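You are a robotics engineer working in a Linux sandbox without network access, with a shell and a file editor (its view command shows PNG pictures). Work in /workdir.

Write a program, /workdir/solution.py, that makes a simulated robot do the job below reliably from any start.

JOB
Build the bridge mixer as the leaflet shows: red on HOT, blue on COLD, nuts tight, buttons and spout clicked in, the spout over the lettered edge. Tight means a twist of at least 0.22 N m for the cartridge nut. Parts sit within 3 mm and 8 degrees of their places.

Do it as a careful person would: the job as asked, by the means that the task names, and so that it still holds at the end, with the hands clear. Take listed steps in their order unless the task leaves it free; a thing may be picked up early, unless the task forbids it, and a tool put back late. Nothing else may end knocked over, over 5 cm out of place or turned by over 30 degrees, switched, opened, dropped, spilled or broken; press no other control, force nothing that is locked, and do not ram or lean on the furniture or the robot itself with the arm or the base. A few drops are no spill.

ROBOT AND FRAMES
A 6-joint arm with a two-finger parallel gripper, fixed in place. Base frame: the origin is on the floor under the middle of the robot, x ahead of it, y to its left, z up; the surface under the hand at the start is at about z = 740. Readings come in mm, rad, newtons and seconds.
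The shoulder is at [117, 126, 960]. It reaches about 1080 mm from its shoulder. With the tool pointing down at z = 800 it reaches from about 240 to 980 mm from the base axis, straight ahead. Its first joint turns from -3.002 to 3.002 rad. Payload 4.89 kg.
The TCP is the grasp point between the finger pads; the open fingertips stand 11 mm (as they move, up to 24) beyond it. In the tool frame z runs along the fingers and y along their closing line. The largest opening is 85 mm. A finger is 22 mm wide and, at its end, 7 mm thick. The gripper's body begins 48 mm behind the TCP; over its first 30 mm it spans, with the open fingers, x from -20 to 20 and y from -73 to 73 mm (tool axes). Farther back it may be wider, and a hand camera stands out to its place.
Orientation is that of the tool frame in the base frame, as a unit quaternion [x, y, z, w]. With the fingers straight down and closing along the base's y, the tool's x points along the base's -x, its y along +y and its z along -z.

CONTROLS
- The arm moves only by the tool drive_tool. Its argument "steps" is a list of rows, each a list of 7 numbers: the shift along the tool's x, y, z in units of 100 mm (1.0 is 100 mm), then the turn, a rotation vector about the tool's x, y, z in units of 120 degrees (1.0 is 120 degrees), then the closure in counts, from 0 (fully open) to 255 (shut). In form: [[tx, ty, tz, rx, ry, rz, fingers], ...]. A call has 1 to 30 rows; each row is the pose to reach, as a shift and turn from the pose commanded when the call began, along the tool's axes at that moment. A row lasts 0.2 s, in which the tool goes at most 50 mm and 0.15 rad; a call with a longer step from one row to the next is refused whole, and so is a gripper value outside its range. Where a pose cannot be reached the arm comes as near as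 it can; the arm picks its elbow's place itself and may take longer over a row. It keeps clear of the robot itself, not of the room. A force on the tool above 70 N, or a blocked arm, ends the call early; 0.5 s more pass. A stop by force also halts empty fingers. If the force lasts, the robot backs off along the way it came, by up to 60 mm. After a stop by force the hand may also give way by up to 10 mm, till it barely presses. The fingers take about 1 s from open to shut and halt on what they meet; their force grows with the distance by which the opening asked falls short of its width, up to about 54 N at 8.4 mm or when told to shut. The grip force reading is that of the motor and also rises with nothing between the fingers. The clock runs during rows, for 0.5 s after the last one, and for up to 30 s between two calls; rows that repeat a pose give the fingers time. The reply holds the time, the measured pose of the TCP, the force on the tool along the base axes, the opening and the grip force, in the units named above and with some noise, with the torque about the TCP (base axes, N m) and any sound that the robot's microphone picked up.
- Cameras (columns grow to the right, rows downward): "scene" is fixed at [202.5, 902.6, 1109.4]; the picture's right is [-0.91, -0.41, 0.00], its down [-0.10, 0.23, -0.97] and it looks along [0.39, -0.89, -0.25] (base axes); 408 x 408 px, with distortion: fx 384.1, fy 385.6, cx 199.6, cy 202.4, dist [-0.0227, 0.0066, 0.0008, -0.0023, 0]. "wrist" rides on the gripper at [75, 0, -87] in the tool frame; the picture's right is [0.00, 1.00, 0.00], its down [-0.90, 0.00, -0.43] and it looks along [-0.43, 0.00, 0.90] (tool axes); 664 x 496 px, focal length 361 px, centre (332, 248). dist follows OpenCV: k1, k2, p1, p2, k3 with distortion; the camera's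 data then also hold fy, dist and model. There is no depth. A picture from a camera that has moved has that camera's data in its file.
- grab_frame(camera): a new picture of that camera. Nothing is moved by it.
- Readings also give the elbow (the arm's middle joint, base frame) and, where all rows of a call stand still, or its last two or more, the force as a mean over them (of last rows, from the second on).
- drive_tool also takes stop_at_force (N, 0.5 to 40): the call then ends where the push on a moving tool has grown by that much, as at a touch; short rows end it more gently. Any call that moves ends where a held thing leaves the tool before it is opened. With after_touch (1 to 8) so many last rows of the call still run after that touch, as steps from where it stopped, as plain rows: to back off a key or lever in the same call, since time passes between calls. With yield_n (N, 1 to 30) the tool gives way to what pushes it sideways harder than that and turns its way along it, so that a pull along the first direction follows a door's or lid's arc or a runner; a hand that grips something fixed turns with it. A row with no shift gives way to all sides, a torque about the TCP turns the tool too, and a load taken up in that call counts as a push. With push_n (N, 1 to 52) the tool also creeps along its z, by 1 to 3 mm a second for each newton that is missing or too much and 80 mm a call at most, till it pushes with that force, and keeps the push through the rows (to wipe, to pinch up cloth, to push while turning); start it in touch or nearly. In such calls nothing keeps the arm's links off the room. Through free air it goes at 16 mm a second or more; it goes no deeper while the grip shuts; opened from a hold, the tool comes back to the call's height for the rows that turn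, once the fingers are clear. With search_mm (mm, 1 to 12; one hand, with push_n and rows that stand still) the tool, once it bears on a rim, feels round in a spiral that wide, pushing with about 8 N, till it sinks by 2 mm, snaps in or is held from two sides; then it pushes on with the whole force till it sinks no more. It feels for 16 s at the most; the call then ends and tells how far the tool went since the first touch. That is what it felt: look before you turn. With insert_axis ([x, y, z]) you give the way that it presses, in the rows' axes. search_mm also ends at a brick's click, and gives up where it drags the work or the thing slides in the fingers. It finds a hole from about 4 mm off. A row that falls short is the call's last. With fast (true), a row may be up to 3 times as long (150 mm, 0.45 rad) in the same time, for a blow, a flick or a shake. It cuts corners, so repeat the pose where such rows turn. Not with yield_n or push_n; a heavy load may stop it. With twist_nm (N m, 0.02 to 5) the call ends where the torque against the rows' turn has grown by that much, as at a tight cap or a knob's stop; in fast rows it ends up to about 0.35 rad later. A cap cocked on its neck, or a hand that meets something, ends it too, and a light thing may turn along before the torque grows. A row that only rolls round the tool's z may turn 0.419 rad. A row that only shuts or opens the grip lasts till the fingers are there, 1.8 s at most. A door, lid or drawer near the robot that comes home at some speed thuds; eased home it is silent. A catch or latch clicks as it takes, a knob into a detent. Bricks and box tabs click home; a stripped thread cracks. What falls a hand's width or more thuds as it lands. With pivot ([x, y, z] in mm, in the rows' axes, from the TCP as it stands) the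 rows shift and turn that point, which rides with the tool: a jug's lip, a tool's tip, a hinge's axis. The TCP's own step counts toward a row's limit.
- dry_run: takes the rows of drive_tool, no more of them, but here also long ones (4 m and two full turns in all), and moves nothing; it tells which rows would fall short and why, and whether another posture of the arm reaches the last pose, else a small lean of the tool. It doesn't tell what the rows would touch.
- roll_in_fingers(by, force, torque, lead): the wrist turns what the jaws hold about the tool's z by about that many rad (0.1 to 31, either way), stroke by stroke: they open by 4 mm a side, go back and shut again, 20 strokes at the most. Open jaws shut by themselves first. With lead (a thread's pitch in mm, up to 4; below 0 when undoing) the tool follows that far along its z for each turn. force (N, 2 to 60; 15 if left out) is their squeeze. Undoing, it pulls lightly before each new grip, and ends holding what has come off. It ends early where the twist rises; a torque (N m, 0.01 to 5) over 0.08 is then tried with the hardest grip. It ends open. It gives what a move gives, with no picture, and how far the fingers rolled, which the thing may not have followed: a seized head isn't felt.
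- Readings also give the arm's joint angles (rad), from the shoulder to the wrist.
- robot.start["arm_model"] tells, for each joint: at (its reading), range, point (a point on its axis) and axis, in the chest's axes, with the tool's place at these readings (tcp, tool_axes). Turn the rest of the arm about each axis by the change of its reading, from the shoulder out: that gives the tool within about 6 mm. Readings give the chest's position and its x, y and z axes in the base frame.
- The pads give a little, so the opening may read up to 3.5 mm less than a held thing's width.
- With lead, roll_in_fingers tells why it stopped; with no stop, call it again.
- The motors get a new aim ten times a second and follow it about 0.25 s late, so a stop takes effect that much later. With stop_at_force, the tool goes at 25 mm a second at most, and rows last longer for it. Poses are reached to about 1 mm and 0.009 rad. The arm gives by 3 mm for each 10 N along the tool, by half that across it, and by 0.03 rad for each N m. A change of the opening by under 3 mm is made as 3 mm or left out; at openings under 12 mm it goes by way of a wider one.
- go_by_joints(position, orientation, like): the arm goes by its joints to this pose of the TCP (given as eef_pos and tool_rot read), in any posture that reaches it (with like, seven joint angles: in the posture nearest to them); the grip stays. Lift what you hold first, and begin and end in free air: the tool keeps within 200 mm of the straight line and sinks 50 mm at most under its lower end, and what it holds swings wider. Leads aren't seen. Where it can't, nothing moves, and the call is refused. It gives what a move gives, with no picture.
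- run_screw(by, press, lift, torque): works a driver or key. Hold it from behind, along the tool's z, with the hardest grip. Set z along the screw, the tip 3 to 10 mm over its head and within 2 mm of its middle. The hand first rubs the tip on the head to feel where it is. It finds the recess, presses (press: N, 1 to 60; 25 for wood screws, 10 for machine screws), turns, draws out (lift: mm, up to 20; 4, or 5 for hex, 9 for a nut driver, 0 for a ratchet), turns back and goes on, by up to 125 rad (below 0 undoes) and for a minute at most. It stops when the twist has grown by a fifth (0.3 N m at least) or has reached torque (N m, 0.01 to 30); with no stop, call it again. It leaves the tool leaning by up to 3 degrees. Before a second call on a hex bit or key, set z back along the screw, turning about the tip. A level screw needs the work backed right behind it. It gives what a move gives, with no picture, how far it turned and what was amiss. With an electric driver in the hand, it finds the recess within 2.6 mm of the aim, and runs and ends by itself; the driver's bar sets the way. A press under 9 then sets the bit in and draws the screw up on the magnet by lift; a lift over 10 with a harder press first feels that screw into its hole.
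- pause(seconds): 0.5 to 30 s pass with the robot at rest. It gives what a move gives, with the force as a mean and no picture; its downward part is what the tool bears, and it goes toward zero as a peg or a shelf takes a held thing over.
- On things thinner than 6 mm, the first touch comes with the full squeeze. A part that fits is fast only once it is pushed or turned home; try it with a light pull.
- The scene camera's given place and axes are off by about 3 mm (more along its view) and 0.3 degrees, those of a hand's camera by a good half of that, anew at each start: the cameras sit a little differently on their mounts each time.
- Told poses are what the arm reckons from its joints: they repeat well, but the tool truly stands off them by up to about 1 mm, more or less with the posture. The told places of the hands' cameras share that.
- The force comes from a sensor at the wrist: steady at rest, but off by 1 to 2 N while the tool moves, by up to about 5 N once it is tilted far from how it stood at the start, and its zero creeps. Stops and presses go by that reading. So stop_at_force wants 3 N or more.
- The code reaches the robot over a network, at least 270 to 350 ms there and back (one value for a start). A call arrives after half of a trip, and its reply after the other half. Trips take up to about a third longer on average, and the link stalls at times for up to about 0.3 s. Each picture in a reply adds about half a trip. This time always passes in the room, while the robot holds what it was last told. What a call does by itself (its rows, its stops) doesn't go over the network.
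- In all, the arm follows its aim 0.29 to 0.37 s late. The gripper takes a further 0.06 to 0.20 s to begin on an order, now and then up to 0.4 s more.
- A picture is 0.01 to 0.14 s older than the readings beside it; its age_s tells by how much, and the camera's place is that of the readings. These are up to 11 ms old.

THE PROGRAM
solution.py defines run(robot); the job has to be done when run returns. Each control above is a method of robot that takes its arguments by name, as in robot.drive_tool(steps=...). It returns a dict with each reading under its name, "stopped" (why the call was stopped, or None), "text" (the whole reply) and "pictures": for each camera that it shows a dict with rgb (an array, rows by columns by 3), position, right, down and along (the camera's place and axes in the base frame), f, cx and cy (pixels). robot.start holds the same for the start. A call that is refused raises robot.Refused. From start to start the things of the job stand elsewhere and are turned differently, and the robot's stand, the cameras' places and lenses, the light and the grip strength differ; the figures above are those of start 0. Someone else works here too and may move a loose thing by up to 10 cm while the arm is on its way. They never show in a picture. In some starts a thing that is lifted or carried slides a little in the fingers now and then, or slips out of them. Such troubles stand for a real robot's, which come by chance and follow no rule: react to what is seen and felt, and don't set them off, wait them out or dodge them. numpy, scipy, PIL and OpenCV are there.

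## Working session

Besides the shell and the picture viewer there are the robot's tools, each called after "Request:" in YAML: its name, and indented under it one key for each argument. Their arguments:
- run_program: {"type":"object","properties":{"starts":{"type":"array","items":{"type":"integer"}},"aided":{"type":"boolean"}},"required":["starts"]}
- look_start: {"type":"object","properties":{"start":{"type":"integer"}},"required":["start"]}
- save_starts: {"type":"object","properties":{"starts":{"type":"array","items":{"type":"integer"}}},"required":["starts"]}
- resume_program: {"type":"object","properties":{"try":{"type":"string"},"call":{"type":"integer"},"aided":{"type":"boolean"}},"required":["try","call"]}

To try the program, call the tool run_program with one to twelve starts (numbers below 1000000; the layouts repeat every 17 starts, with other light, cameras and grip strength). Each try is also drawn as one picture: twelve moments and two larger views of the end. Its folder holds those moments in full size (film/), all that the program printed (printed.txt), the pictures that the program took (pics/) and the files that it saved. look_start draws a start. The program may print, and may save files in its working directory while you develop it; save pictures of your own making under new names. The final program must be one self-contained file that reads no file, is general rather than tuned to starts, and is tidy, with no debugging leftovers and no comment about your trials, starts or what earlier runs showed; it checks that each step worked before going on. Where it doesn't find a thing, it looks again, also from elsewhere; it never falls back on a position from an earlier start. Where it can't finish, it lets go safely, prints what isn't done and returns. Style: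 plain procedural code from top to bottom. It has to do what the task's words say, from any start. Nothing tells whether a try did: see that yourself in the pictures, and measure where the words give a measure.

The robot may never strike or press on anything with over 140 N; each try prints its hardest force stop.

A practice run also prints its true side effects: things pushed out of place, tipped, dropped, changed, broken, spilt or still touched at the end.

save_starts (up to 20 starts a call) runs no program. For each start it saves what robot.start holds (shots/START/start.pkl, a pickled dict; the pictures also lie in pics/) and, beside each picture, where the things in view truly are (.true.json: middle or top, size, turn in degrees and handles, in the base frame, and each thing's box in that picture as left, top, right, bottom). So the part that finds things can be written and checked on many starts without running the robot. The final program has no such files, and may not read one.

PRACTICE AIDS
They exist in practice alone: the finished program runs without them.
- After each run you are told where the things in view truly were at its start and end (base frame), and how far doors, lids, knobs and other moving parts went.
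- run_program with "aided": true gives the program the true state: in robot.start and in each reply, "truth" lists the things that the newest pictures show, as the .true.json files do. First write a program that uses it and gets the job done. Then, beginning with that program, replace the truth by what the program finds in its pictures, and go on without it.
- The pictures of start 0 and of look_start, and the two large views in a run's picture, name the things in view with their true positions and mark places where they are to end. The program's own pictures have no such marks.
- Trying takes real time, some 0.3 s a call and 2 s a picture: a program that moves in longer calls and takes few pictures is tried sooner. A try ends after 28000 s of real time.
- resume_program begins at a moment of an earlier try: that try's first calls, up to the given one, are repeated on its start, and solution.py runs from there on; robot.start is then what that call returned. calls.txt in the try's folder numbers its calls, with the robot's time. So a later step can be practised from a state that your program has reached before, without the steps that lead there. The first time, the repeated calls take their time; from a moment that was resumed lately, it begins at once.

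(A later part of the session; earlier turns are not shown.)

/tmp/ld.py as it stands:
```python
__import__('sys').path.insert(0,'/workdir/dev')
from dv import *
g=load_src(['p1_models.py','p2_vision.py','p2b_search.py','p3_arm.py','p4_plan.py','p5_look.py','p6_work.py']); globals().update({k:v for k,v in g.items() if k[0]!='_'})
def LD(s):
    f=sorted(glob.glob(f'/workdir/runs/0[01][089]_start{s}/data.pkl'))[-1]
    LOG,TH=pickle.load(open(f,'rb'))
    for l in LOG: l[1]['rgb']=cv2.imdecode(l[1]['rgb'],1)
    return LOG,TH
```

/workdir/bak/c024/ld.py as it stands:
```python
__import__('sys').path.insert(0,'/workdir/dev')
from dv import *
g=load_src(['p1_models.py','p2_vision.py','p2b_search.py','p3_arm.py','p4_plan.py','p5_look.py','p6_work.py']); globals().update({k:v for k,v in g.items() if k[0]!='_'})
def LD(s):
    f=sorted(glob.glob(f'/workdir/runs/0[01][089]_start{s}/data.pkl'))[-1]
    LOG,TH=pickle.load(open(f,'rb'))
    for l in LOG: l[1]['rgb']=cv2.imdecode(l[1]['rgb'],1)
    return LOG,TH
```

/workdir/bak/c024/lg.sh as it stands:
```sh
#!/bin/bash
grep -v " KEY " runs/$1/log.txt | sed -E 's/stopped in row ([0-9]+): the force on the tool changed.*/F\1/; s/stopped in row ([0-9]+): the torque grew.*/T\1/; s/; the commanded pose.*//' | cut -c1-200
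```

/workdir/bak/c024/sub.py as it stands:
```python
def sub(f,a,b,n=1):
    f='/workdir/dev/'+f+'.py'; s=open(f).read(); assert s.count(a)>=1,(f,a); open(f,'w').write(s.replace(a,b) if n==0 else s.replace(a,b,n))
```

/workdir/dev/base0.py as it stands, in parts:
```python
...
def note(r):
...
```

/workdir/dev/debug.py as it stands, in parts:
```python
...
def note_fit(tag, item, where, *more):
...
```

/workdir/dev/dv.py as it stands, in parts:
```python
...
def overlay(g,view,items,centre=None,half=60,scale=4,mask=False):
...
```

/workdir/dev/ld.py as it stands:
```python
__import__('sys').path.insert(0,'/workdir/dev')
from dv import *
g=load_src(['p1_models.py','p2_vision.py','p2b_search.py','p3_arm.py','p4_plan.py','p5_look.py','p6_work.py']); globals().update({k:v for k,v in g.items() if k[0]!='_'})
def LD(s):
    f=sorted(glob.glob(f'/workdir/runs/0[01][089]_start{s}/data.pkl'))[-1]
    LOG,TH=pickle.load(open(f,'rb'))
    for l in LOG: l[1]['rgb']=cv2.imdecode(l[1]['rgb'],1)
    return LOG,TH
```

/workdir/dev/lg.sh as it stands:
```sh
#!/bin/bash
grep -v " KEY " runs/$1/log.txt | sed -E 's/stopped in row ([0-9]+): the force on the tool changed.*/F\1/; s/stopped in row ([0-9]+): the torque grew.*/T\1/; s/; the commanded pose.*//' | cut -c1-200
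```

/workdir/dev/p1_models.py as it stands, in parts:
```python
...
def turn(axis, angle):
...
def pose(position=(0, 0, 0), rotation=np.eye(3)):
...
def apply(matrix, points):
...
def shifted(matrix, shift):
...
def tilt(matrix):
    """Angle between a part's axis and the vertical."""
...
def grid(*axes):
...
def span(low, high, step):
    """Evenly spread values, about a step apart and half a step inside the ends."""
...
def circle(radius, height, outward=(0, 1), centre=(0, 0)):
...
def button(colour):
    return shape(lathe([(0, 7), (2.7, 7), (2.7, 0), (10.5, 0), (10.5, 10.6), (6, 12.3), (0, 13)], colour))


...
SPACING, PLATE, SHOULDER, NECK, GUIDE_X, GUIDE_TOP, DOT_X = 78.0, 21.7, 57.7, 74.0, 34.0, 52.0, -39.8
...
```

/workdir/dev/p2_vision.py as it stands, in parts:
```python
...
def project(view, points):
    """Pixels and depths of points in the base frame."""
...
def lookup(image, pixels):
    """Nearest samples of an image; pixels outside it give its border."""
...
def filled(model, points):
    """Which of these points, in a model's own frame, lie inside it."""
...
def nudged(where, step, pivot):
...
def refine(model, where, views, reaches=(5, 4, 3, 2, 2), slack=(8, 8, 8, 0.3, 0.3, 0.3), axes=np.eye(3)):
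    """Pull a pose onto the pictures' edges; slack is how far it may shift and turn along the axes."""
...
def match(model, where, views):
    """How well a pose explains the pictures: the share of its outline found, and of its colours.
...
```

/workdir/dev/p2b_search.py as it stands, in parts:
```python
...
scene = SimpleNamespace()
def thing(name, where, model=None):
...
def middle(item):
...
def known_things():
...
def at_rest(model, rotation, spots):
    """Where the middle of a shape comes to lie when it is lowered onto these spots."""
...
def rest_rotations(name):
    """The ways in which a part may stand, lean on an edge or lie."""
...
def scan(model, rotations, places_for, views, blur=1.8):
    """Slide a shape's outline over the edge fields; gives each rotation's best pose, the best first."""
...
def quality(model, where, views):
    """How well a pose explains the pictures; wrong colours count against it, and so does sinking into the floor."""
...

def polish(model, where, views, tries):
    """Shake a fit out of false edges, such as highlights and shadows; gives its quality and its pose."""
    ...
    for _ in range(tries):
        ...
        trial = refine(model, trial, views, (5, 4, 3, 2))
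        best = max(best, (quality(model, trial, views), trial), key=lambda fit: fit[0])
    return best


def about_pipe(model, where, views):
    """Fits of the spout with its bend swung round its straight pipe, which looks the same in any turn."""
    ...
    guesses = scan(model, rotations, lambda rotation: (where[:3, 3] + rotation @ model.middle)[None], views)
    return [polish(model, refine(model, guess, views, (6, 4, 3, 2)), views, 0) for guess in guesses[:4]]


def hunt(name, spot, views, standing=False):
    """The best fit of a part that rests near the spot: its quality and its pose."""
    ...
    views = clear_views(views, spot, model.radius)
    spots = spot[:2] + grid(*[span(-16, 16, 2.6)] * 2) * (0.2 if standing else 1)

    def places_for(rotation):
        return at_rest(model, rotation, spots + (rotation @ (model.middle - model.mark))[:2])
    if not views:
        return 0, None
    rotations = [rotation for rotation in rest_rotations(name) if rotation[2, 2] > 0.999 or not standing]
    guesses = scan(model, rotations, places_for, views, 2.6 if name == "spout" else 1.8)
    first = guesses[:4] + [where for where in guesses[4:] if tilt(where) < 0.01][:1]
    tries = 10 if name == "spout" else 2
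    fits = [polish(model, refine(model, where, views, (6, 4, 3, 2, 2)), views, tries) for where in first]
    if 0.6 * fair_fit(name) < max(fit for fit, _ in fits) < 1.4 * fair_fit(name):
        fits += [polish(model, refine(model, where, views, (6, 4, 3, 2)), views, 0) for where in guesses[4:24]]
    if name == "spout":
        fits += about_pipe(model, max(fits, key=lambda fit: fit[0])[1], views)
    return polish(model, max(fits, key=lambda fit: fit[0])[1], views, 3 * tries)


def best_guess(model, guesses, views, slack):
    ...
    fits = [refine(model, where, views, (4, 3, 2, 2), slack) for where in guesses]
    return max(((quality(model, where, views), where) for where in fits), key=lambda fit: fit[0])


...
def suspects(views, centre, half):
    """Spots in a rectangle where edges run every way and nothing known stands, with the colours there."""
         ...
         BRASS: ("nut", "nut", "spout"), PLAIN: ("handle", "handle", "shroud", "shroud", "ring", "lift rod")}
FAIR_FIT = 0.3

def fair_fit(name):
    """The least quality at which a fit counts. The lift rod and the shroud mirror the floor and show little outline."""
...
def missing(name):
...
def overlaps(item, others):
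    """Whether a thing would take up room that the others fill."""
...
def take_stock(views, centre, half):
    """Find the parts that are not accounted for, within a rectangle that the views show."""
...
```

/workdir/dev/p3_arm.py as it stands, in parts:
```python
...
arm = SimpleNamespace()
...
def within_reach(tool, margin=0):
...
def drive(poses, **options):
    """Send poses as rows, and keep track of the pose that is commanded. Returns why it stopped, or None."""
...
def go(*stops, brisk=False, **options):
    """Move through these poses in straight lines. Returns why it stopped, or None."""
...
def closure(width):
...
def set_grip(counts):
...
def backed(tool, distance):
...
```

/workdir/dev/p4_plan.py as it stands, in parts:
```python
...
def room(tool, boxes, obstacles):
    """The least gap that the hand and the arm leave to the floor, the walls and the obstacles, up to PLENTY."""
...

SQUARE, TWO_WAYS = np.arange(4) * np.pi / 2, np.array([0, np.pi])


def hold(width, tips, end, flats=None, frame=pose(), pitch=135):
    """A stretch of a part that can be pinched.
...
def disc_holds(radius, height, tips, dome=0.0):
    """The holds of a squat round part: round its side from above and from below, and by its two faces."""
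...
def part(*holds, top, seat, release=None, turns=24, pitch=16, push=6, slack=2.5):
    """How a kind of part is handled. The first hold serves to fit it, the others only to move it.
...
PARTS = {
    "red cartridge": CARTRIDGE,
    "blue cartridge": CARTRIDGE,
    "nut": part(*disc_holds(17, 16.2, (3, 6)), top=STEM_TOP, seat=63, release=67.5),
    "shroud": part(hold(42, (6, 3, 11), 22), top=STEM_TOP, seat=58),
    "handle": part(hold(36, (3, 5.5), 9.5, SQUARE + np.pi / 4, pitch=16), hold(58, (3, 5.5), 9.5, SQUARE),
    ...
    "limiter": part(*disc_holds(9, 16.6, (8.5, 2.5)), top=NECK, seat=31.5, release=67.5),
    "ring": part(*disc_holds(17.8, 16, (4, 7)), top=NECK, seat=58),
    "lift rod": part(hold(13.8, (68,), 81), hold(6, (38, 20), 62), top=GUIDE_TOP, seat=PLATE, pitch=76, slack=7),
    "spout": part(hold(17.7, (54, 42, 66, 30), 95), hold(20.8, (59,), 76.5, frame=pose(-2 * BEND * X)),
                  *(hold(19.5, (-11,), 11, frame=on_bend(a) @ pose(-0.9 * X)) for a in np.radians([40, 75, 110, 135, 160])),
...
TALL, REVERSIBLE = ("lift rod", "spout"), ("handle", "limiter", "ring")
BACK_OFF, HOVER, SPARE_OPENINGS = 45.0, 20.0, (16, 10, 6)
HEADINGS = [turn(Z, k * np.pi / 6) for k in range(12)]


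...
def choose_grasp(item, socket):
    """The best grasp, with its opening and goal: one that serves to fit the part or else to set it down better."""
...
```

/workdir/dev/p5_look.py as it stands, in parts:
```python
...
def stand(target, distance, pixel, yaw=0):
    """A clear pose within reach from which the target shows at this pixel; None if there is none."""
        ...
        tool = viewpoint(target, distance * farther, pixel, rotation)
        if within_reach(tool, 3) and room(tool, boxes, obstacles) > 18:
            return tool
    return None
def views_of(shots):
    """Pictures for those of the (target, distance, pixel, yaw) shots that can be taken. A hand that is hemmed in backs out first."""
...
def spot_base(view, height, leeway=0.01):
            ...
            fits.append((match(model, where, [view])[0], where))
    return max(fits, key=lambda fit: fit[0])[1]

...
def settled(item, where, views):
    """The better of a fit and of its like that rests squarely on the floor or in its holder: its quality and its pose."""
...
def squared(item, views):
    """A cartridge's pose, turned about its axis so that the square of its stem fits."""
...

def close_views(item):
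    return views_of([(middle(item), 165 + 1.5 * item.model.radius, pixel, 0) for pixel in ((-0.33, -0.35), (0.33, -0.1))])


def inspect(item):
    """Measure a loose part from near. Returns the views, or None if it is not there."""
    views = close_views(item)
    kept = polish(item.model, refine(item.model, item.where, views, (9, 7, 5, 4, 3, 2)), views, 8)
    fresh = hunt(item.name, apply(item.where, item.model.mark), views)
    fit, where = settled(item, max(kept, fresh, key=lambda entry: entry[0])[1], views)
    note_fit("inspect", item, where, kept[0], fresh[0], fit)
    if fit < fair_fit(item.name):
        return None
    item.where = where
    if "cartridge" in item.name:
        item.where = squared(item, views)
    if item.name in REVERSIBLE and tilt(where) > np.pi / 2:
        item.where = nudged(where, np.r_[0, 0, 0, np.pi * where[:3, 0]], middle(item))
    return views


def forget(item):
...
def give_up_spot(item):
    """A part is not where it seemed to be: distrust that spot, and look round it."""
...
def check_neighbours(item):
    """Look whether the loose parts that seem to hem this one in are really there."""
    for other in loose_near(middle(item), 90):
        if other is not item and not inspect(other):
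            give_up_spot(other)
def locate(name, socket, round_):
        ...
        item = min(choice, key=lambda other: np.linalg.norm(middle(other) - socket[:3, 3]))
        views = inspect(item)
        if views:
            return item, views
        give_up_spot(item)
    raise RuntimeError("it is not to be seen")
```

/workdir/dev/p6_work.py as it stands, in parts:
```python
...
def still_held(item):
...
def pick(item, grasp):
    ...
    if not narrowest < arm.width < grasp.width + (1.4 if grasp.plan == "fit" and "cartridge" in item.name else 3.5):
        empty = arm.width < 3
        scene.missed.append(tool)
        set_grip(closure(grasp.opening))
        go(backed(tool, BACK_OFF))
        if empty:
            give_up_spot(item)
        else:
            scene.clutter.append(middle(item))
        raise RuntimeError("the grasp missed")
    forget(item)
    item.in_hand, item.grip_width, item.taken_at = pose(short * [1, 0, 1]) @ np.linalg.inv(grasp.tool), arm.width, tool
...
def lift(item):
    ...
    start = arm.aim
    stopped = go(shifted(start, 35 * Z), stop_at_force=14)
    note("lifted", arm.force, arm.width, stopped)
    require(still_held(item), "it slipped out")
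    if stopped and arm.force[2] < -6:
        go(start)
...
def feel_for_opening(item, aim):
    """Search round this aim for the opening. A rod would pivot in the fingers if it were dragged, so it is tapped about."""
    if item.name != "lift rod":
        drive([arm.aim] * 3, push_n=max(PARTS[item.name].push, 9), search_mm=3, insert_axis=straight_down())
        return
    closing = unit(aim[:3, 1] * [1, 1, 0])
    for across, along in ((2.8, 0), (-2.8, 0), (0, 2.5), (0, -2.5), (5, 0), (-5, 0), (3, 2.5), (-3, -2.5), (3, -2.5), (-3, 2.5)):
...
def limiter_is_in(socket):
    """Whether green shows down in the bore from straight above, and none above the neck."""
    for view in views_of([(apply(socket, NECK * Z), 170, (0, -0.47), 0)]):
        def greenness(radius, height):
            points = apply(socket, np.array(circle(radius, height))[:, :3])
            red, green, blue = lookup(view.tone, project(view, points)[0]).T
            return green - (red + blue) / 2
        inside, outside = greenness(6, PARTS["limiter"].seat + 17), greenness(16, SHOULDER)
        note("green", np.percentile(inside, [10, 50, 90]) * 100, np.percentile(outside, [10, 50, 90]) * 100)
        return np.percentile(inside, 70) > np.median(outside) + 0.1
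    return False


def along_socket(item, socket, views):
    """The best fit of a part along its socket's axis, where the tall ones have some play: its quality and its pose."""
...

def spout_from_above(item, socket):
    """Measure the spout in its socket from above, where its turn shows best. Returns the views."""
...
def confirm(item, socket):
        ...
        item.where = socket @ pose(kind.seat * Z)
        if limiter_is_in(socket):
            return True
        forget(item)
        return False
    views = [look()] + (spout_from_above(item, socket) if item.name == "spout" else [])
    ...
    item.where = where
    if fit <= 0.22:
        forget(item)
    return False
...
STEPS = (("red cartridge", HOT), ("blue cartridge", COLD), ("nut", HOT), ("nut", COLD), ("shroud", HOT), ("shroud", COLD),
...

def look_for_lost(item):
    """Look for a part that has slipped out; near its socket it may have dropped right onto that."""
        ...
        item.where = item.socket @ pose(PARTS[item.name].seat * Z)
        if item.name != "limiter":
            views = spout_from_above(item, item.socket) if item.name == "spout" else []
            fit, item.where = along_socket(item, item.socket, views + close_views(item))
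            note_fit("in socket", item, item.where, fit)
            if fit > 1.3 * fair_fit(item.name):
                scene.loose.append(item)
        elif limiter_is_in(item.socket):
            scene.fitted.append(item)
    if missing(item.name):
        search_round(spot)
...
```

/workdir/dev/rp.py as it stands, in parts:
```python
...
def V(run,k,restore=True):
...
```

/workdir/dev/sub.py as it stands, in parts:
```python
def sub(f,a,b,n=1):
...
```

```bash
cd /workdir && export OMP_NUM_THREADS=1 OPENBLAS_NUM_THREADS=1 && cat > /tmp/e.py <<'E'
exec(open('/workdir/dev/sub.py').read())
sub('p1_models','[(0, 7), (2.7, 7), (2.7, 0), (10.5, 0)','[(0, 7), (3.1, 7), (3.1, 0), (10.5, 0)')
sub('p5_look','''def inspect(item):
    """Measure a loose part from near. Returns the views, or None if it is not there."""
    views = close_views(item)
    kept = polish(item.model, refine(item.model, item.where, views, (9, 7, 5, 4, 3, 2)), views, 8)
    fresh = hunt(item.name, apply(item.where, item.model.mark), views)
    fit, where = settled(item, max(kept, fresh, key=lambda entry: entry[0])[1], views)
    note_fit("inspect", item, where, kept[0], fresh[0], fit)
    if fit < fair_fit(item.name):
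        return None
    item.where = where
    if "cartridge" in item.name:
        item.where = squared(item, views)
    if item.name in REVERSIBLE and tilt(where) > np.pi / 2:
        item.where = nudged(where, np.r_[0, 0, 0, np.pi * where[:3, 0]], middle(item))
    return views
''','''def turned_over(model, where):
    return nudged(where, np.r_[0, 0, 0, np.pi * where[:3, 0]], apply(where, model.middle))


def shows_hole(item, views):
    """Whether a button is dark in the middle of its upper face, as it is when it lies on its dome."""
    def tone(radius):
        points = middle(item) + np.array(circle(radius, 6))[:, :3]
        return np.mean([lookup(view.tone, project(view, points)[0]).max(1) for view in views])
    return tone(1.5) < tone(7) - 0.25


def inspect(item):
    """Measure a loose part from near. Returns the views, or None if it is not there."""
    model, views = item.model, close_views(item)
    fits = [polish(model, refine(model, item.where, views, (9, 7, 5, 4, 3, 2)), views, 8),
            hunt(item.name, apply(item.where, model.mark), views)]
    if tilt(best_of(fits)[1]) > 1:
        fits.append(polish(model, refine(model, turned_over(model, best_of(fits)[1]), views), views, 8))
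    item.fit, where = settled(item, best_of(fits)[1], views)
    note_fit("inspect", item, where, fits[0][0], fits[1][0], item.fit)
    if item.fit < fair_fit(item.name):
        return None
    item.where, upright = where, where[2, 2]
    if "cartridge" in item.name:
        item.where = squared(item, views)
    if item.name in REVERSIBLE and upright < 0:
        item.where = turned_over(model, where)
    if "button" in item.name and abs(upright) > 0.95 and shows_hole(item, views) == (upright > 0):
        item.where = turned_over(model, where)
    return views
''')
sub('p2b_search','''def polish(model''','''def best_of(fits):
    """The best of these (quality, pose) pairs."""
    return max(fits, key=lambda fit: fit[0])


def polish(model''')
sub('p2b_search','max(best, (quality(model, trial, views), trial), key=lambda fit: fit[0])','best_of([best, (quality(model, trial, views), trial)])')
sub('p2b_search','< max(fit for fit, _ in fits) <','< best_of(fits)[0] <')
sub('p2b_search','about_pipe(model, max(fits, key=lambda fit: fit[0])[1]','about_pipe(model, best_of(fits)[1]')
sub('p2b_search','polish(model, max(fits, key=lambda fit: fit[0])[1]','polish(model, best_of(fits)[1]')
sub('p2b_search','max(((quality(model, where, views), where) for where in fits), key=lambda fit: fit[0])','best_of((quality(model, where, views), where) for where in fits)')
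sub('p5_look','return max(fits, key=lambda fit: fit[0])[1]','return best_of(fits)[1]')
sub('p5_look','''        views = inspect(item)
        if views:
            return item, views
''','''        views = can_be_seen(item) and inspect(item)
        if views:
            return item, views
''')
sub('p5_look','''        if other is not item and not inspect(other):''','''        if other is not item and not (can_be_seen(other) and inspect(other)):''')
sub('p5_look','''    """Look whether the loose parts that seem to hem this one in are really there."""''','''    """Measure anew the loose parts that may hem this one in."""''')
sub('p5_look','''def close_views(item):
    return views_of([(middle(item), 165 + 1.5 * item.model.radius, pixel, 0) for pixel in ((-0.33, -0.35), (0.33, -0.1))])
''','''def close_shots(item):
    return [(middle(item), 165 + 1.5 * item.model.radius, pixel, 0) for pixel in ((-0.33, -0.35), (0.33, -0.1))]


def can_be_seen(item):
    return any(stand(*shot) is not None for shot in close_shots(item))


def close_views(item):
    return views_of(close_shots(item))
''')
sub('p5_look','''        if within_reach(tool, 3) and room(tool, boxes, obstacles) > 18:
            return tool''','''        if within_reach(tool, 3) and room(tool, boxes, obstacles) > 18:
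            return tool''')
sub('p6_work','''        empty = arm.width < 3
        scene.missed.append(tool)
        set_grip(closure(grasp.opening))
        go(backed(tool, BACK_OFF))
        if empty:
            give_up_spot(item)
        else:
            scene.clutter.append(middle(item))
        raise''','''        empty = arm.width < 3
        scene.missed.append(tool)
        set_grip(closure(grasp.opening))
        go(backed(tool, BACK_OFF))
        if empty:
            give_up_spot(item)
        else:
            scene.clutter += [middle(item)] * int(item.fit < SURE_FIT)
            check_neighbours(item)
        raise''')
sub('p2b_search','FAIR_FIT = 0.3','FAIR_FIT, SURE_FIT = 0.3, 0.46')
sub('p6_work','''    stopped = go(shifted(start, 35 * Z), stop_at_force=14)
    note("lifted"''','''    stopped = go(shifted(start, 35 * Z), stop_at_force=14)
    if stopped and still_held(item) and arm.force[2] > -3:
        stopped = go(shifted(start, 35 * Z), stop_at_force=14)
    note("lifted"''')
sub('p6_work','''    if item.name != "lift rod":
        drive(''','''    if item.name != "lift rod":
        if np.linalg.norm((aim - arm.aim)[:2, 3]) > 2:
            go(shifted(arm.aim, 3 * Z), shifted(aim, (arm.aim[2, 3] + 3 - aim[2, 3]) * Z), stop_at_force=8)
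        drive(''')
sub('p6_work','''    """Whether green shows down in the bore from straight above, and none above the neck."""
    for view in views_of([(apply(socket, NECK * Z), 170, (0, -0.47), 0)]):
        def greenness(radius, height):
            points = apply(socket, np.array(circle(radius, height))[:, :3])
            red, green, blue = lookup(view.tone, project(view, points)[0]).T
            return green - (red + blue) / 2
        inside, outside = greenness(6, PARTS["limiter"].seat + 17), greenness(16, SHOULDER)
        note("green", np.percentile(inside, [10, 50, 90]) * 100, np.percentile(outside, [10, 50, 90]) * 100)
        return np.percentile(inside, 70) > np.median(outside) + 0.1
    return False
''','''    """Whether, seen from straight above, green shows down in the bore and none on its rim."""
    view = views_of([(apply(socket, NECK * Z), 170, (0, -0.47), 0)])[0]

    def greenness(radius, height, percentile):
        points = apply(socket, np.array(circle(radius, height))[:, :3])
        red, green, blue = lookup(view.tone, project(view, points)[0]).T
        return np.percentile(green - np.maximum(red, blue), percentile)
    bore, rim, metal = greenness(6, PARTS["limiter"].seat + 17, 70), greenness(10.5, NECK, 90), greenness(16, SHOULDER, 50)
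    note("green", bore - metal, rim - metal)
    return bore > metal + 0.1 and rim < metal + 0.27
''')
sub('p6_work','''def spout_from_above(''','''def cocked_on_socket(item, socket, views):
    """The best fit of a small part that is caught askew on its socket: its quality and its pose."""
    kind, model, fits = PARTS[item.name], item.model, []
    rotations = [turn(Z, way) @ turn(Y, lean) @ turn(Z, spin) for lean in np.radians((0, 15, 30, 45, 60, 75, 90))
                 for way in span(0, 2 * np.pi, 0.3 / (np.sin(lean) + 0.01))
                 for spin in (span(0, np.pi / 2, 0.26) if item.name == "handle" else (0,))]
    for height in np.arange(max(kind.seat, NECK - 8), kind.top + 1, 10):
        places = apply(socket, grid(span(-9, 9, 2), span(-9, 9, 2), span(0, 10, 2.5)) + model.middle + height * Z)
        fits += [polish(model, refine(model, where, views), views, 2) for where in scan(model, rotations, lambda _: places, views, 1)[:3]]
    return best_of([(0, None)] + [fit for fit in fits if not overlaps(thing(item.name, fit[1]), scene.fixed)])


def spout_from_above(''')
sub('p6_work','''        if limiter_is_in(socket):
            return True
        forget(item)
        return False''','''        if limiter_is_in(socket):
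            return True
        look_for_lost(item)
        return False''')
sub('p6_work','''    if fit <= 0.22:
        forget(item)''','''    if fit <= 0.22:
        look_for_lost(item)''')
sub('p6_work','''        if item.name != "limiter":
            views = spout_from_above(item, item.socket) if item.name == "spout" else []
            fit, item.where = along_socket(item, item.socket, views + close_views(item))
            note_fit("in socket", item, item.where, fit)
            if fit > 1.3 * fair_fit(item.name):
                scene.loose.append(item)
        elif limiter_is_in(item.socket):
            scene.fitted.append(item)
''','''        if item.name == "limiter" and limiter_is_in(item.socket):
            scene.fitted.append(item)
        elif is_on_socket(item, item.socket):
            scene.loose.append(item)
''')
sub('p6_work','''def look_for_lost(''','''def is_on_socket(item, socket):
    """Whether a part is seen to rest on its socket, squarely or not; if so, it is measured there."""
    views = (spout_from_above(item, socket) if item.name == "spout" else []) + close_views(item)
    fit, item.where = along_socket(item, socket, views)
    note_fit("in socket", item, item.where, fit)
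    if fit > 1.3 * fair_fit(item.name) or item.name in TALL:
        return fit > 1.3 * fair_fit(item.name)
    fit, item.where = cocked_on_socket(item, socket, views)
    note("cocked", fit)
    return fit > SURE_FIT


def look_for_lost(''')
E
python3 /tmp/e.py; cat > /tmp/a.py <<'E'
exec(open('/workdir/dev/rp.py').read())
import re,time
TN={'nut': 'cartridge nut', 'shroud': 'tap shroud', 'handle': 'cross handle', 'limiter': 'flow limiter', 'ring': 'spout ring', 'spout': 'swan-neck spout'}
C=[('024_start44',146,'limiter')]
for f in sorted(glob.glob('/workdir/runs/024*/log.txt')):
    run=f.split('/')[-2]
    for l in open(f):
        m=re.match(r'\s*\d+ p(\d+) in socket ([a-z ]+) (\S+)',l)
        if m and float(m[3])<0.4 and m[2] not in TALL: C.append((run,int(m[1]),m[2]))
for run,k,name in C:
    views=[V(run,j) for j in (k-1,k)]; t0=time.time()
    sock=scene.base@pose(STEPS[len(scene.fitted)][1]); it=thing(name,sock)
    fit,w=cocked_on_socket(it,sock,views)
    e=min([np.linalg.norm(apply(w,it.model.middle)-t['centre']) for v in views for t in v.truth if t['name']==TN.get(name,name)]+[999]) if fit else 0
    print(run,k,name,'%.2f'%fit,'err %.1f'%e,'tilt',fit and int(np.degrees(tilt(w))),'%.0fs'%(time.time()-t0))
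E
python3 /tmp/a.py
```

```text
024_start44 146 limiter 0.51 err 1.3 tilt 56 0s
024_start34 82 nut 0.20 err 79.1 tilt 31 2s
024_start34 113 handle 0.21 err 119.7 tilt 89 4s
024_start34 192 red button 0.20 err 93.3 tilt 21 0s
024_start34 270 blue button 0.20 err 157.4 tilt 19 0s
024_start38 128 blue button 0.21 err 202.7 tilt 19 0s
024_start40 100 ring 0.26 err 56.8 tilt 48 0s
024_start42 38 blue cartridge 0.14 err 61.5 tilt 15 0s
024_start42 100 blue button 0.20 err 167.0 tilt 21 0s
024_start44 33 red cartridge 0.11 err 262.8 tilt 27 0s
024_start44 154 ring 0.57 err 0.5 tilt 36 0s
024_start60 111 ring 0.25 err 66.9 tilt 26 0s
```

```bash
cd /workdir && export OMP_NUM_THREADS=1 OPENBLAS_NUM_THREADS=1 && cat > /tmp/e.py <<'E'
exec(open('/workdir/dev/sub.py').read())
sub('p6_work','''    fit, item.where = along_socket(item, socket, views)
    note_fit("in socket", item, item.where, fit)
    if fit > 1.3 * fair_fit(item.name) or item.name in TALL:
        return fit > 1.3 * fair_fit(item.name)
    fit, item.where = cocked_on_socket(item, socket, views)
    note("cocked", fit)
    return fit > SURE_FIT
''','''    fits = [along_socket(item, socket, views)]
    if item.name not in TALL and fits[0][0] < SURE_FIT:
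        fits += cocked_on_socket(item, socket, views)
    fit, item.where = best_of(fits)
    note_fit("in socket", item, item.where, fit)
    return fit > 1.3 * fair_fit(item.name)
''')
sub('p6_work','''    return best_of([(0, None)] + [fit for fit in fits if not overlaps(thing(item.name, fit[1]), scene.fixed)])''','''    return [fit for fit in fits if not overlaps(thing(item.name, fit[1]), scene.fixed)]''')
sub('p6_work','''"""The best fit of a small part that is caught askew on its socket: its quality and its pose."""''','''"""Fits of a small part that is caught askew on its socket, each with its quality and its pose."""''')
E
python3 /tmp/e.py; cat > /tmp/a.py <<'E'
exec(open('/workdir/dev/rp.py').read())
ims=[]
for run,ks in (('024_start40',(101,102,103,104)),('024_start60',(114,115,117,118))):
  for k in ks:
    v=V(run,k)
    ims.append(overlay(g,v,[],project(v,apply(scene.base,40*Z))[0],100,1.8))
cv2.imwrite('/tmp/a.png',np.vstack([np.hstack(ims[:4]),np.hstack(ims[4:])]))
views=[V('024_start40',k) for k in (101,102,103,104)]
t=[t for v in views for t in v.truth if t['name']=='spout ring'][0]; print(t,scene.base[:3,3])
print([(c,s.round(),round(l,2)) for c,s,l in suspects(views,scene.base[:3,3],(160,170))][:8])
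f,w=hunt('ring',np.array(t['centre']),views); print(f,apply(w,scene.shapes['ring'].middle),tilt(w))
E
python3 /tmp/a.py
```

```text
{'name': 'spout ring', 'centre': [636.0, 5.0, 792.0], 'size': [36.0, 36.0, 16.0], 'yaw': 86.0, 'tilt': 90, 'foot_top_z': [768.0, 816.0]} [659.90141951  35.34310061 752.2629295 ]
[(0, array([627.,  -2., 786.]), np.float64(0.43)), (0, array([632.,  73., 786.]), np.float64(0.19))]
0.5815462424431509 [635.71467289   5.29745904 793.11430311] 1.5758513727432955
```

View /tmp/a.png

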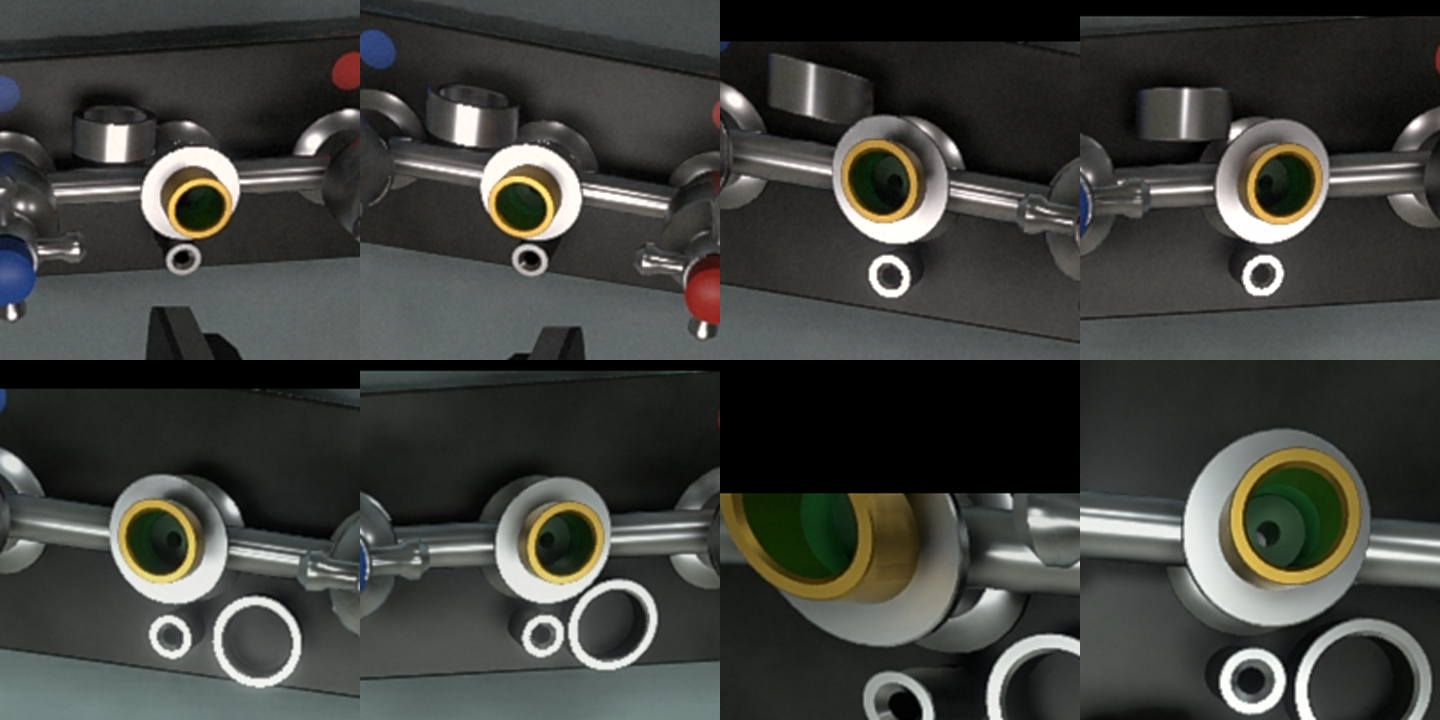

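```bash
cd /workdir && export OMP_NUM_THREADS=1 OPENBLAS_NUM_THREADS=1 && cat > /tmp/e.py <<'E'
exec(open('/workdir/dev/sub.py').read())
sub('p4_plan','''    "ring": part(*disc_holds(17.8, 16, (4, 7)), top=NECK, seat=58),''','''    "ring": part(*disc_holds(17.8, 16, (4, 7)),
                 *(hold(8, (7,), 16, TWO_WAYS, pose(rotation=heading) @ pose(13.8 * Y), pitch=8) for heading in HEADINGS),
                 top=NECK, seat=58),''')
sub('p4_plan','''HEADINGS = [turn(Z, k * np.pi / 6) for k in range(12)]
''','')
sub('p4_plan','''np.array([0, np.pi])
''','''np.array([0, np.pi])
HEADINGS = [turn(Z, k * np.pi / 6) for k in range(12)]
''')
E
python3 /tmp/e.py; cat >> dev/rp.py <<'E'
SHOULDER0=np.array(pickle.load(open('/workdir/shots/0/start.pkl','rb'))['arm_model']['point'][0])+(0,0,960.1)
for n in ('note','note_fit','note_hold','note_stock','note_grasp'): g[n]=lambda *a:None
E
cat > /tmp/a.py <<'E'
exec(open('/workdir/dev/rp.py').read())
print(SHOULDER0)
views=[V('024_start40',k) for k in (101,102,103,104)]
f,w=hunt('ring',np.array([627.,-2,786]),views); it=thing('ring',w); print(f,middle(it),tilt(w))
points = apply(it.where, it.model.skin[:, :3] - it.model.skin[:, 3:6])
print([(o.name,filled(o.model, apply(np.linalg.inv(o.where), points)).mean()) for o in known_things()][:3], scene.fixed[0].model.cell)
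scene.loose.append(it)
gr=choose_grasp(it,scene.base); print(gr and (gr.plan,gr.width,gr.opening,(it.where@gr.tool).round(2)))
V('024_start60',118); it=[i for i in scene.loose if i.name=='ring'][0]; print(middle(it))
gr=choose_grasp(it,scene.base); print(gr and (gr.plan,gr.width,gr.opening,(it.where@gr.tool).round(2)))
E
python3 /tmp/a.py;  bash dev/lg.sh 024_start40 | awk '$1>=738 && $1<=900' | cut -c1-130
```

```text
[ 60.    0.  960.1]
0.5795719343135659 [635.74092833   5.29070656 793.01857571] 1.5767168102470879
[('base', np.float64(0.0)), ('holder', np.float64(0.0)), ('holder', np.float64(0.0))] 1.5
('stand', 35.6, 51.6, array([[-7.9000e-01,  6.0000e-02,  6.1000e-01,  6.1386e+02],
       [ 5.0000e-02,  1.0000e+00, -4.0000e-02,  6.5900e+00],
       [-6.1000e-01,  0.0000e+00, -7.9000e-01,  8.0697e+02],
       [ 0.0000e+00,  0.0000e+00,  0.0000e+00,  1.0000e+00]]))
[795.16202009  66.21301417 782.3442993 ]
('stand', 8, 18, array([[-6.8000e-01,  7.4000e-01,  3.0000e-02,  8.0460e+02],
       [ 7.4000e-01,  6.8000e-01, -1.0000e-02,  7.5810e+01],
       [-3.0000e-02,  2.0000e-02, -1.0000e+00,  8.0602e+02],
       [ 0.0000e+00,  0.0000e+00,  0.0000e+00,  1.0000e+00]]))
 738 p100 in socket ring 0.11 moved (0.0 0.0 0.0) ERR(23.8 30.0 30.3) tilt 0/90
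 751 p104 stock missing ['ring'] real 1423
 757 p105 follow 0.70 0.64 (-0.3 -0.3 0.0) 2
 841 p129 stock missing [] real 1539
 878 p131 inspect ring 0.17 0.11 0.17 moved (0.1 -4.2 2.5) ERR(-244.2 773.0 -29.9) tilt 97/90
 890 p135 stock missing ['ring'] real 1581
 890 p135 TROUBLE it is not to be seen
 898 p136 follow 0.70 0.68 (-0.1 -0.3 0.0) 2
```

```bash
cd /workdir && export OMP_NUM_THREADS=1 OPENBLAS_NUM_THREADS=1 && cat > /tmp/a.py <<'E'
exec(open('/workdir/dev/rp.py').read())
views=[V('024_start40',k) for k in (101,102,103,104)]
for d in ((-2.5,-1.3),(-2,-1),(-3,-2),(0,0),(1,2)):
    c=scene.base[:3,3]+(*d,22)
    s=suspects(views,c,(160,170))[0][1]
    f,w=hunt('ring',s,views); it=thing('ring',w); print(s.round(),round(f,2),middle(it).round(),tilt(w))
    scene.loose=[i for i in scene.loose if i.name!='ring']
    take_stock(views,c,(160,170)); print(missing('ring'))
E
python3 /tmp/a.py
```

```text
[630.   2. 786.] 0.59 [636.   5. 793.] 1.5765483389215542
0
[635.  72. 786.] 0.42 [660.  81. 791.] 1.5861782505011977
0
[634.  71. 786.] 0.37 [656.  77. 788.] 1.2454794418982007
0
[632.  73. 786.] 0.36 [656.  76. 790.] 1.8997700211482247
0
[633.  75. 786.] 0.39 [660.  81. 790.] 1.5579043731722697
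1
```

```bash
cd /workdir && export OMP_NUM_THREADS=1 OPENBLAS_NUM_THREADS=1 && cat > /tmp/a.py <<'E'
exec(open('/workdir/dev/rp.py').read())
views=[V('024_start40',k) for k in (101,102,103,104)]
for d in ((-2.5,-1.3),(-2,-1),(-3,-2),(0,0),(1,2),(2,1),(1,1),(2,2),(-1,-1),(-2,-2)):
    c=scene.base[:3,3]+(*d,22)
    s=suspects(views,c,(160,170))[0][1]
    f,w=hunt('ring',s,views); it=thing('ring',w); print(s.round(),round(f,2),middle(it).round(),round(tilt(w),2),overlaps(it,known_things()))
E
python3 /tmp/a.py
```

```text
[630.   2. 786.] 0.59 [636.   5. 793.] 1.58 False
[630.   2. 786.] 0.58 [636.   5. 793.] 1.58 False
[629.   1. 786.] 0.58 [636.   5. 793.] 1.57 False
[627.  -2. 786.] 0.57 [636.   5. 793.] 1.57 False
[628.  -0. 786.] 0.26 [638.   5. 788.] 0.11 True
[629.  -1. 786.] 0.57 [636.   5. 793.] 1.57 False
[628.  -1. 786.] 0.25 [638.   4. 791.] 0.43 True
[629.  -0. 786.] 0.58 [636.   5. 793.] 1.58 False
[631.   2. 786.] 0.57 [636.   5. 793.] 1.57 False
[630.   1. 786.] 0.58 [636.   5. 793.] 1.58 False
```

```bash
cd /workdir && export OMP_NUM_THREADS=1 OPENBLAS_NUM_THREADS=1 && cat > /tmp/e.py <<'E'
exec(open('/workdir/dev/sub.py').read())
sub('p2b_search','''    first = guesses[:4] +''','''    guesses.sort(key=lambda where: overlaps(thing(name, where), scene.fixed[:1] + scene.fitted))
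    first = guesses[:4] +''')
E
python3 /tmp/e.py; time python3 /tmp/a.py; python3 dev/reg.py inspect 'button|nut|limiter' '024_start34' | cut -c1-130
```

```text
[630.   2. 786.] 0.59 [636.   5. 793.] 1.58 False
[630.   2. 786.] 0.58 [636.   5. 793.] 1.58 False
[629.   1. 786.] 0.58 [636.   5. 793.] 1.57 False
[627.  -2. 786.] 0.57 [636.   5. 793.] 1.57 False
[628.  -0. 786.] 0.26 [638.   5. 788.] 0.11 True
[629.  -1. 786.] 0.57 [636.   5. 793.] 1.57 False
[628.  -1. 786.] 0.25 [638.   4. 791.] 0.43 True
[629.  -0. 786.] 0.58 [636.   5. 793.] 1.58 False
[631.   2. 786.] 0.57 [636.   5. 793.] 1.57 False
[630.   1. 786.] 0.58 [636.   5. 793.] 1.58 False
024_start34 72 nut q0.67 True [ 0.1 -0.5  0.4] tilt 0.0/0  WAS 0.69  ERR(0.1 -0.5 0.4) tilt 0/0
024_start34 77 nut q0.71 True [ 0.2 -0.7  0.4] tilt 0.0/0  WAS 0.72  ERR(0.2 -0.7 0.4) tilt 0/0
024_start34 89 nut q0.48 True [-0.1 -0.2  0.8] tilt 91.2/90  WAS 0.48  ERR(-0.1 -0.2 0.8) tilt 91/90
024_start34 93 nut q0.70 True [-1.2 -0.4  0.4] tilt 0.0/0  WAS 0.72  ERR(-1.2 -0.4 0.4) tilt 0/0
024_start34 187 red button q0.73 True [-0.3 -0.6  0.8] tilt 0.0/0  WAS 0.77  ERR(-0.3 -0.6 0.8) tilt 0/0
024_start34 199 red button q0.55 True [-0.4 -0.6  0.2] tilt 93.3/90  WAS 0.48  ERR(2.3 0.6 0.5) tilt 83/90
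024_start34 203 red button q0.33 True [ 0.2 -0.4  2.2] tilt 179.1/180  WAS 0.66  ERR(0.2 -0.4 2.2) tilt 0/180
024_start34 210 red button q0.34 True [ 0.2 -0.7  1.9] tilt 179.1/180  WAS 0.64  ERR(0.1 -0.7 1.9) tilt 1/180
024_start34 242 red button q0.57 True [-0.  -0.4 -0.1] tilt 89.6/90  WAS 0.57  ERR(0.1 -0.5 -0.2) tilt 89/90
024_start34 246 red button q0.52 True [-0.6 -0.1 -0.3] tilt 90.2/90  WAS 0.52  ERR(-0.5 -0.0 -0.1) tilt 90/90
024_start34 250 red button q0.74 True [-0.3 -1.   0.8] tilt 0.0/0  WAS 0.77  ERR(-0.3 -1.0 0.8) tilt 0/0
024_start34 255 blue button q0.69 True [ 0.  -0.6  0.8] tilt 0.0/0  WAS 0.71  ERR(0.0 -0.6 0.8) tilt 0/0
024_start34 259 blue button q0.01 False [ 55.  -25.6   0.8] tilt 0.0/0  WAS 0.03  ERR(71.4 -12.1 4.0) tilt 22/0
024_start34 265 blue button q0.71 True [ 0.4 -0.8  0.8] tilt 0.0/0  WAS 0.74  ERR(0.4 -0.8 0.8) tilt 0/0
024_start34 277 blue button q0.62 True [-0.4 -0.6 -0.1] tilt 91.9/90  WAS 0.62  ERR(-0.4 -0.6 -0.0) tilt 91/90
024_start34 281 blue button q0.48 True [ 0.3 -0.6 -0.1] tilt 89.6/90  WAS 0.48  ERR(0.3 -0.5 0.0) tilt 89/90
024_start34 285 blue button q0.61 True [ 0.2 -0.4 -0.3] tilt 90.5/90  WAS 0.62  ERR(0.2 -0.4 -0.3) tilt 90/90
024_start34 289 blue button q0.69 True [-1.  -0.7  0.8] tilt 0.0/0  WAS 0.76  ERR(-1.0 -0.7 0.8) tilt 0/0
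024_start34 294 limiter q0.59 True [-0.4 -0.5  0.7] tilt 0.0/0  WAS 0.66  ERR(-0.4 -0.5 0.7) tilt 0/0
024_start34 305 limiter q0.57 True [-0.3 -0.6  0.5] tilt 88.0/90  WAS 0.57  ERR(-0.3 -0.6 0.5) tilt 87/90
024_start34 309 limiter q0.58 True [ 0.5 -0.3  0.7] tilt 0.0/180  WAS 0.60  ERR(0.5 -0.3 0.7) tilt 0/180
real	0m15.289s
user	0m15.207s
sys	0m0.080s
```

```bash
cd /workdir && export OMP_NUM_THREADS=1 OPENBLAS_NUM_THREADS=1 && cat > /tmp/e.py <<'E'
exec(open('/workdir/dev/sub.py').read())
sub('p5_look','''def shows_hole(item, views):''','''def shows_hole(centre, views):''')
sub('p5_look','points = middle(item) + np.array(circle(radius, 6))','points = centre + np.array(circle(radius, 6))')
sub('p5_look','''    item.fit, where = settled(item, best_of(fits)[1], views)
''','''    where = best_of(fits)[1]
    if "button" in item.name and abs(where[2, 2]) > 0.95 and shows_hole(apply(where, model.middle), views) == (where[2, 2] > 0):
        where = refine(model, turned_over(model, where), views)
    item.fit, where = settled(item, where, views)
''')
sub('p5_look','''    item.where, upright = where, where[2, 2]
    if "cartridge" in item.name:
        item.where = squared(item, views)
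    if item.name in REVERSIBLE and upright < 0:
        item.where = turned_over(model, where)
    if "button" in item.name and abs(upright) > 0.95 and shows_hole(item, views) == (upright > 0):
        item.where = turned_over(model, where)
''','''    item.where = turned_over(model, where) if item.name in REVERSIBLE and where[2, 2] < 0 else where
    if "cartridge" in item.name:
        item.where = squared(item, views)
''')
E
python3 /tmp/e.py; python3 dev/reg.py inspect 'red button' '024_start34' | cut -c1-130 | sed -n 2,4p;  cat > /tmp/a.py <<'E'
exec(open('/workdir/dev/rp.py').read())
views=[V('024_start40',k) for k in (101,102,103,104)]
_scan=g['scan']
def sc(model,*a):
    r=_scan(model,*a)
    vs=a[2]
    for k,w in enumerate(r):
        if abs(w[0,2])>0.85: 
            w2=refine(model,w,vs,(6,4,3,2)); print(k,len(r),apply(w,model.middle).round(),w[:3,2].round(2),overlaps(thing('ring',w),scene.fixed[:1]),round(quality(model,w2,vs),2))
    return r
g['scan']=sc
hunt('ring',np.array([628.,-1,786]),views)
E
python3 /tmp/a.py
```

```text
024_start34 199 red button q0.55 True [-0.4 -0.6  0.2] tilt 93.3/90  WAS 0.48  ERR(2.3 0.6 0.5) tilt 83/90
024_start34 203 red button q0.58 True [-0.  -0.5  0.8] tilt 180.0/180  WAS 0.66  ERR(0.2 -0.4 2.2) tilt 0/180
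024_start34 210 red button q0.55 True [-0.1 -1.   0.8] tilt 180.0/180  WAS 0.64  ERR(0.1 -0.7 1.9) tilt 1/180
14 29 [613.   0. 792.] [-1.  0.  0.] False 0.2
15 29 [613.   3. 792.] [ 0.98 -0.21  0.  ] False 0.12
16 29 [613.   0. 792.] [0.98 0.21 0.  ] False 0.16
17 29 [616.   6. 792.] [-0.91  0.41  0.  ] False 0.15
22 29 [613.  -2. 792.] [-0.91 -0.41  0.  ] False 0.13
```

```bash
cd /workdir && export OMP_NUM_THREADS=1 OPENBLAS_NUM_THREADS=1 && cat > /tmp/e.py <<'E'
exec(open('/workdir/dev/sub.py').read())
sub('p2b_search','''    guesses.sort(key=lambda where: overlaps(thing(name, where), scene.fixed[:1] + scene.fitted))
''','')
sub('p2b_search','''    spots = spot[:2] + grid(*[span(-16, 16, 2.6)] * 2) * (0.2 if standing else 1)

    def places_for(rotation):
        return at_rest(model, rotation, spots + (rotation @ (model.middle - model.mark))[:2])
    if not views:
        return 0, None
    rotations = [rotation for rotation in rest_rotations(name) if rotation[2, 2] > 0.999 or not standing]
    guesses = scan(model, rotations, places_for, views, 2.6 if name == "spout" else 1.8)
''','''    if not views:
        return 0, None
    rotations = [rotation for rotation in rest_rotations(name) if rotation[2, 2] > 0.999 or not standing]

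    def guesses_within(reach):
        spots = spot[:2] + grid(*[span(-16, 16, 2.6)] * 2) * reach / 16
        return scan(model, rotations, lambda turned: at_rest(model, turned, spots + (turned @ (model.middle - model.mark))[:2]),
                    views, 2.6 if name == "spout" else 1.8)
    guesses = guesses_within(3.2 if standing else 16)
''')
sub('p2b_search','''for where in guesses[4:24]]''','''
                 for where in guesses[4:24] + guesses_within(8)[:16]]''')
sub('p2b_search','''views, 0) 
''','''views, 0)
''')
E
python3 /tmp/e.py; cat > /tmp/a.py <<'E'
exec(open('/workdir/dev/rp.py').read())
views=[V('024_start40',k) for k in (101,102,103,104)]
for d in ((-2.5,-1.3),(0,0),(1,2),(2,1),(1,1),(2,2)):
    c=scene.base[:3,3]+(*d,22)
    s=suspects(views,c,(160,170))[0][1]
    f,w=hunt('ring',s,views); it=thing('ring',w); print(s.round(),round(f,2),middle(it).round(),round(tilt(w),2),overlaps(it,known_things()))
E
python3 /tmp/a.py; sed -n '/^def hunt/,/^def best_guess/p' dev/p2b_search.py
```

```text
[630.   2. 786.] 0.58 [636.   5. 793.] 1.57 False
[627.  -2. 786.] 0.57 [636.   5. 793.] 1.58 False
[628.  -0. 786.] 0.58 [636.   5. 793.] 1.58 False
[629.  -1. 786.] 0.57 [636.   5. 793.] 1.57 False
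[628.  -1. 786.] 0.58 [636.   5. 793.] 1.57 False
[629.  -0. 786.] 0.58 [636.   5. 793.] 1.58 False
def hunt(name, spot, views, standing=False):
    """The best fit of a part that rests near the spot: its quality and its pose."""
    model = scene.shapes[name]
    views = clear_views(views, spot, model.radius)
    if not views:
        return 0, None
    rotations = [rotation for rotation in rest_rotations(name) if rotation[2, 2] > 0.999 or not standing]

    def guesses_within(reach):
        spots = spot[:2] + grid(*[span(-16, 16, 2.6)] * 2) * reach / 16
        return scan(model, rotations, lambda turned: at_rest(model, turned, spots + (turned @ (model.middle - model.mark))[:2]),
                    views, 2.6 if name == "spout" else 1.8)
    guesses = guesses_within(3.2 if standing else 16)
    first = guesses[:4] + [where for where in guesses[4:] if tilt(where) < 0.01][:1]
    tries = 10 if name == "spout" else 2
    fits = [polish(model, refine(model, where, views, (6, 4, 3, 2, 2)), views, tries) for where in first]
    if 0.6 * fair_fit(name) < best_of(fits)[0] < 1.4 * fair_fit(name):
        fits += [polish(model, refine(model, where, views, (6, 4, 3, 2)), views, 0)
                 for where in guesses[4:24] + guesses_within(8)[:16]]
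    if name == "spout":
        fits += about_pipe(model, best_of(fits)[1], views)
    return polish(model, best_of(fits)[1], views, 3 * tries)


def best_guess(model, guesses, views, slack):
```

```bash
cd /workdir && cp /tmp/stress.py dev/stress.py && python3 dev/build.py dev/stress.py && python3 -m pyflakes solution.py 2>&1 | head
```

```text
2028 lines
python3.13: No module named pyflakes
```

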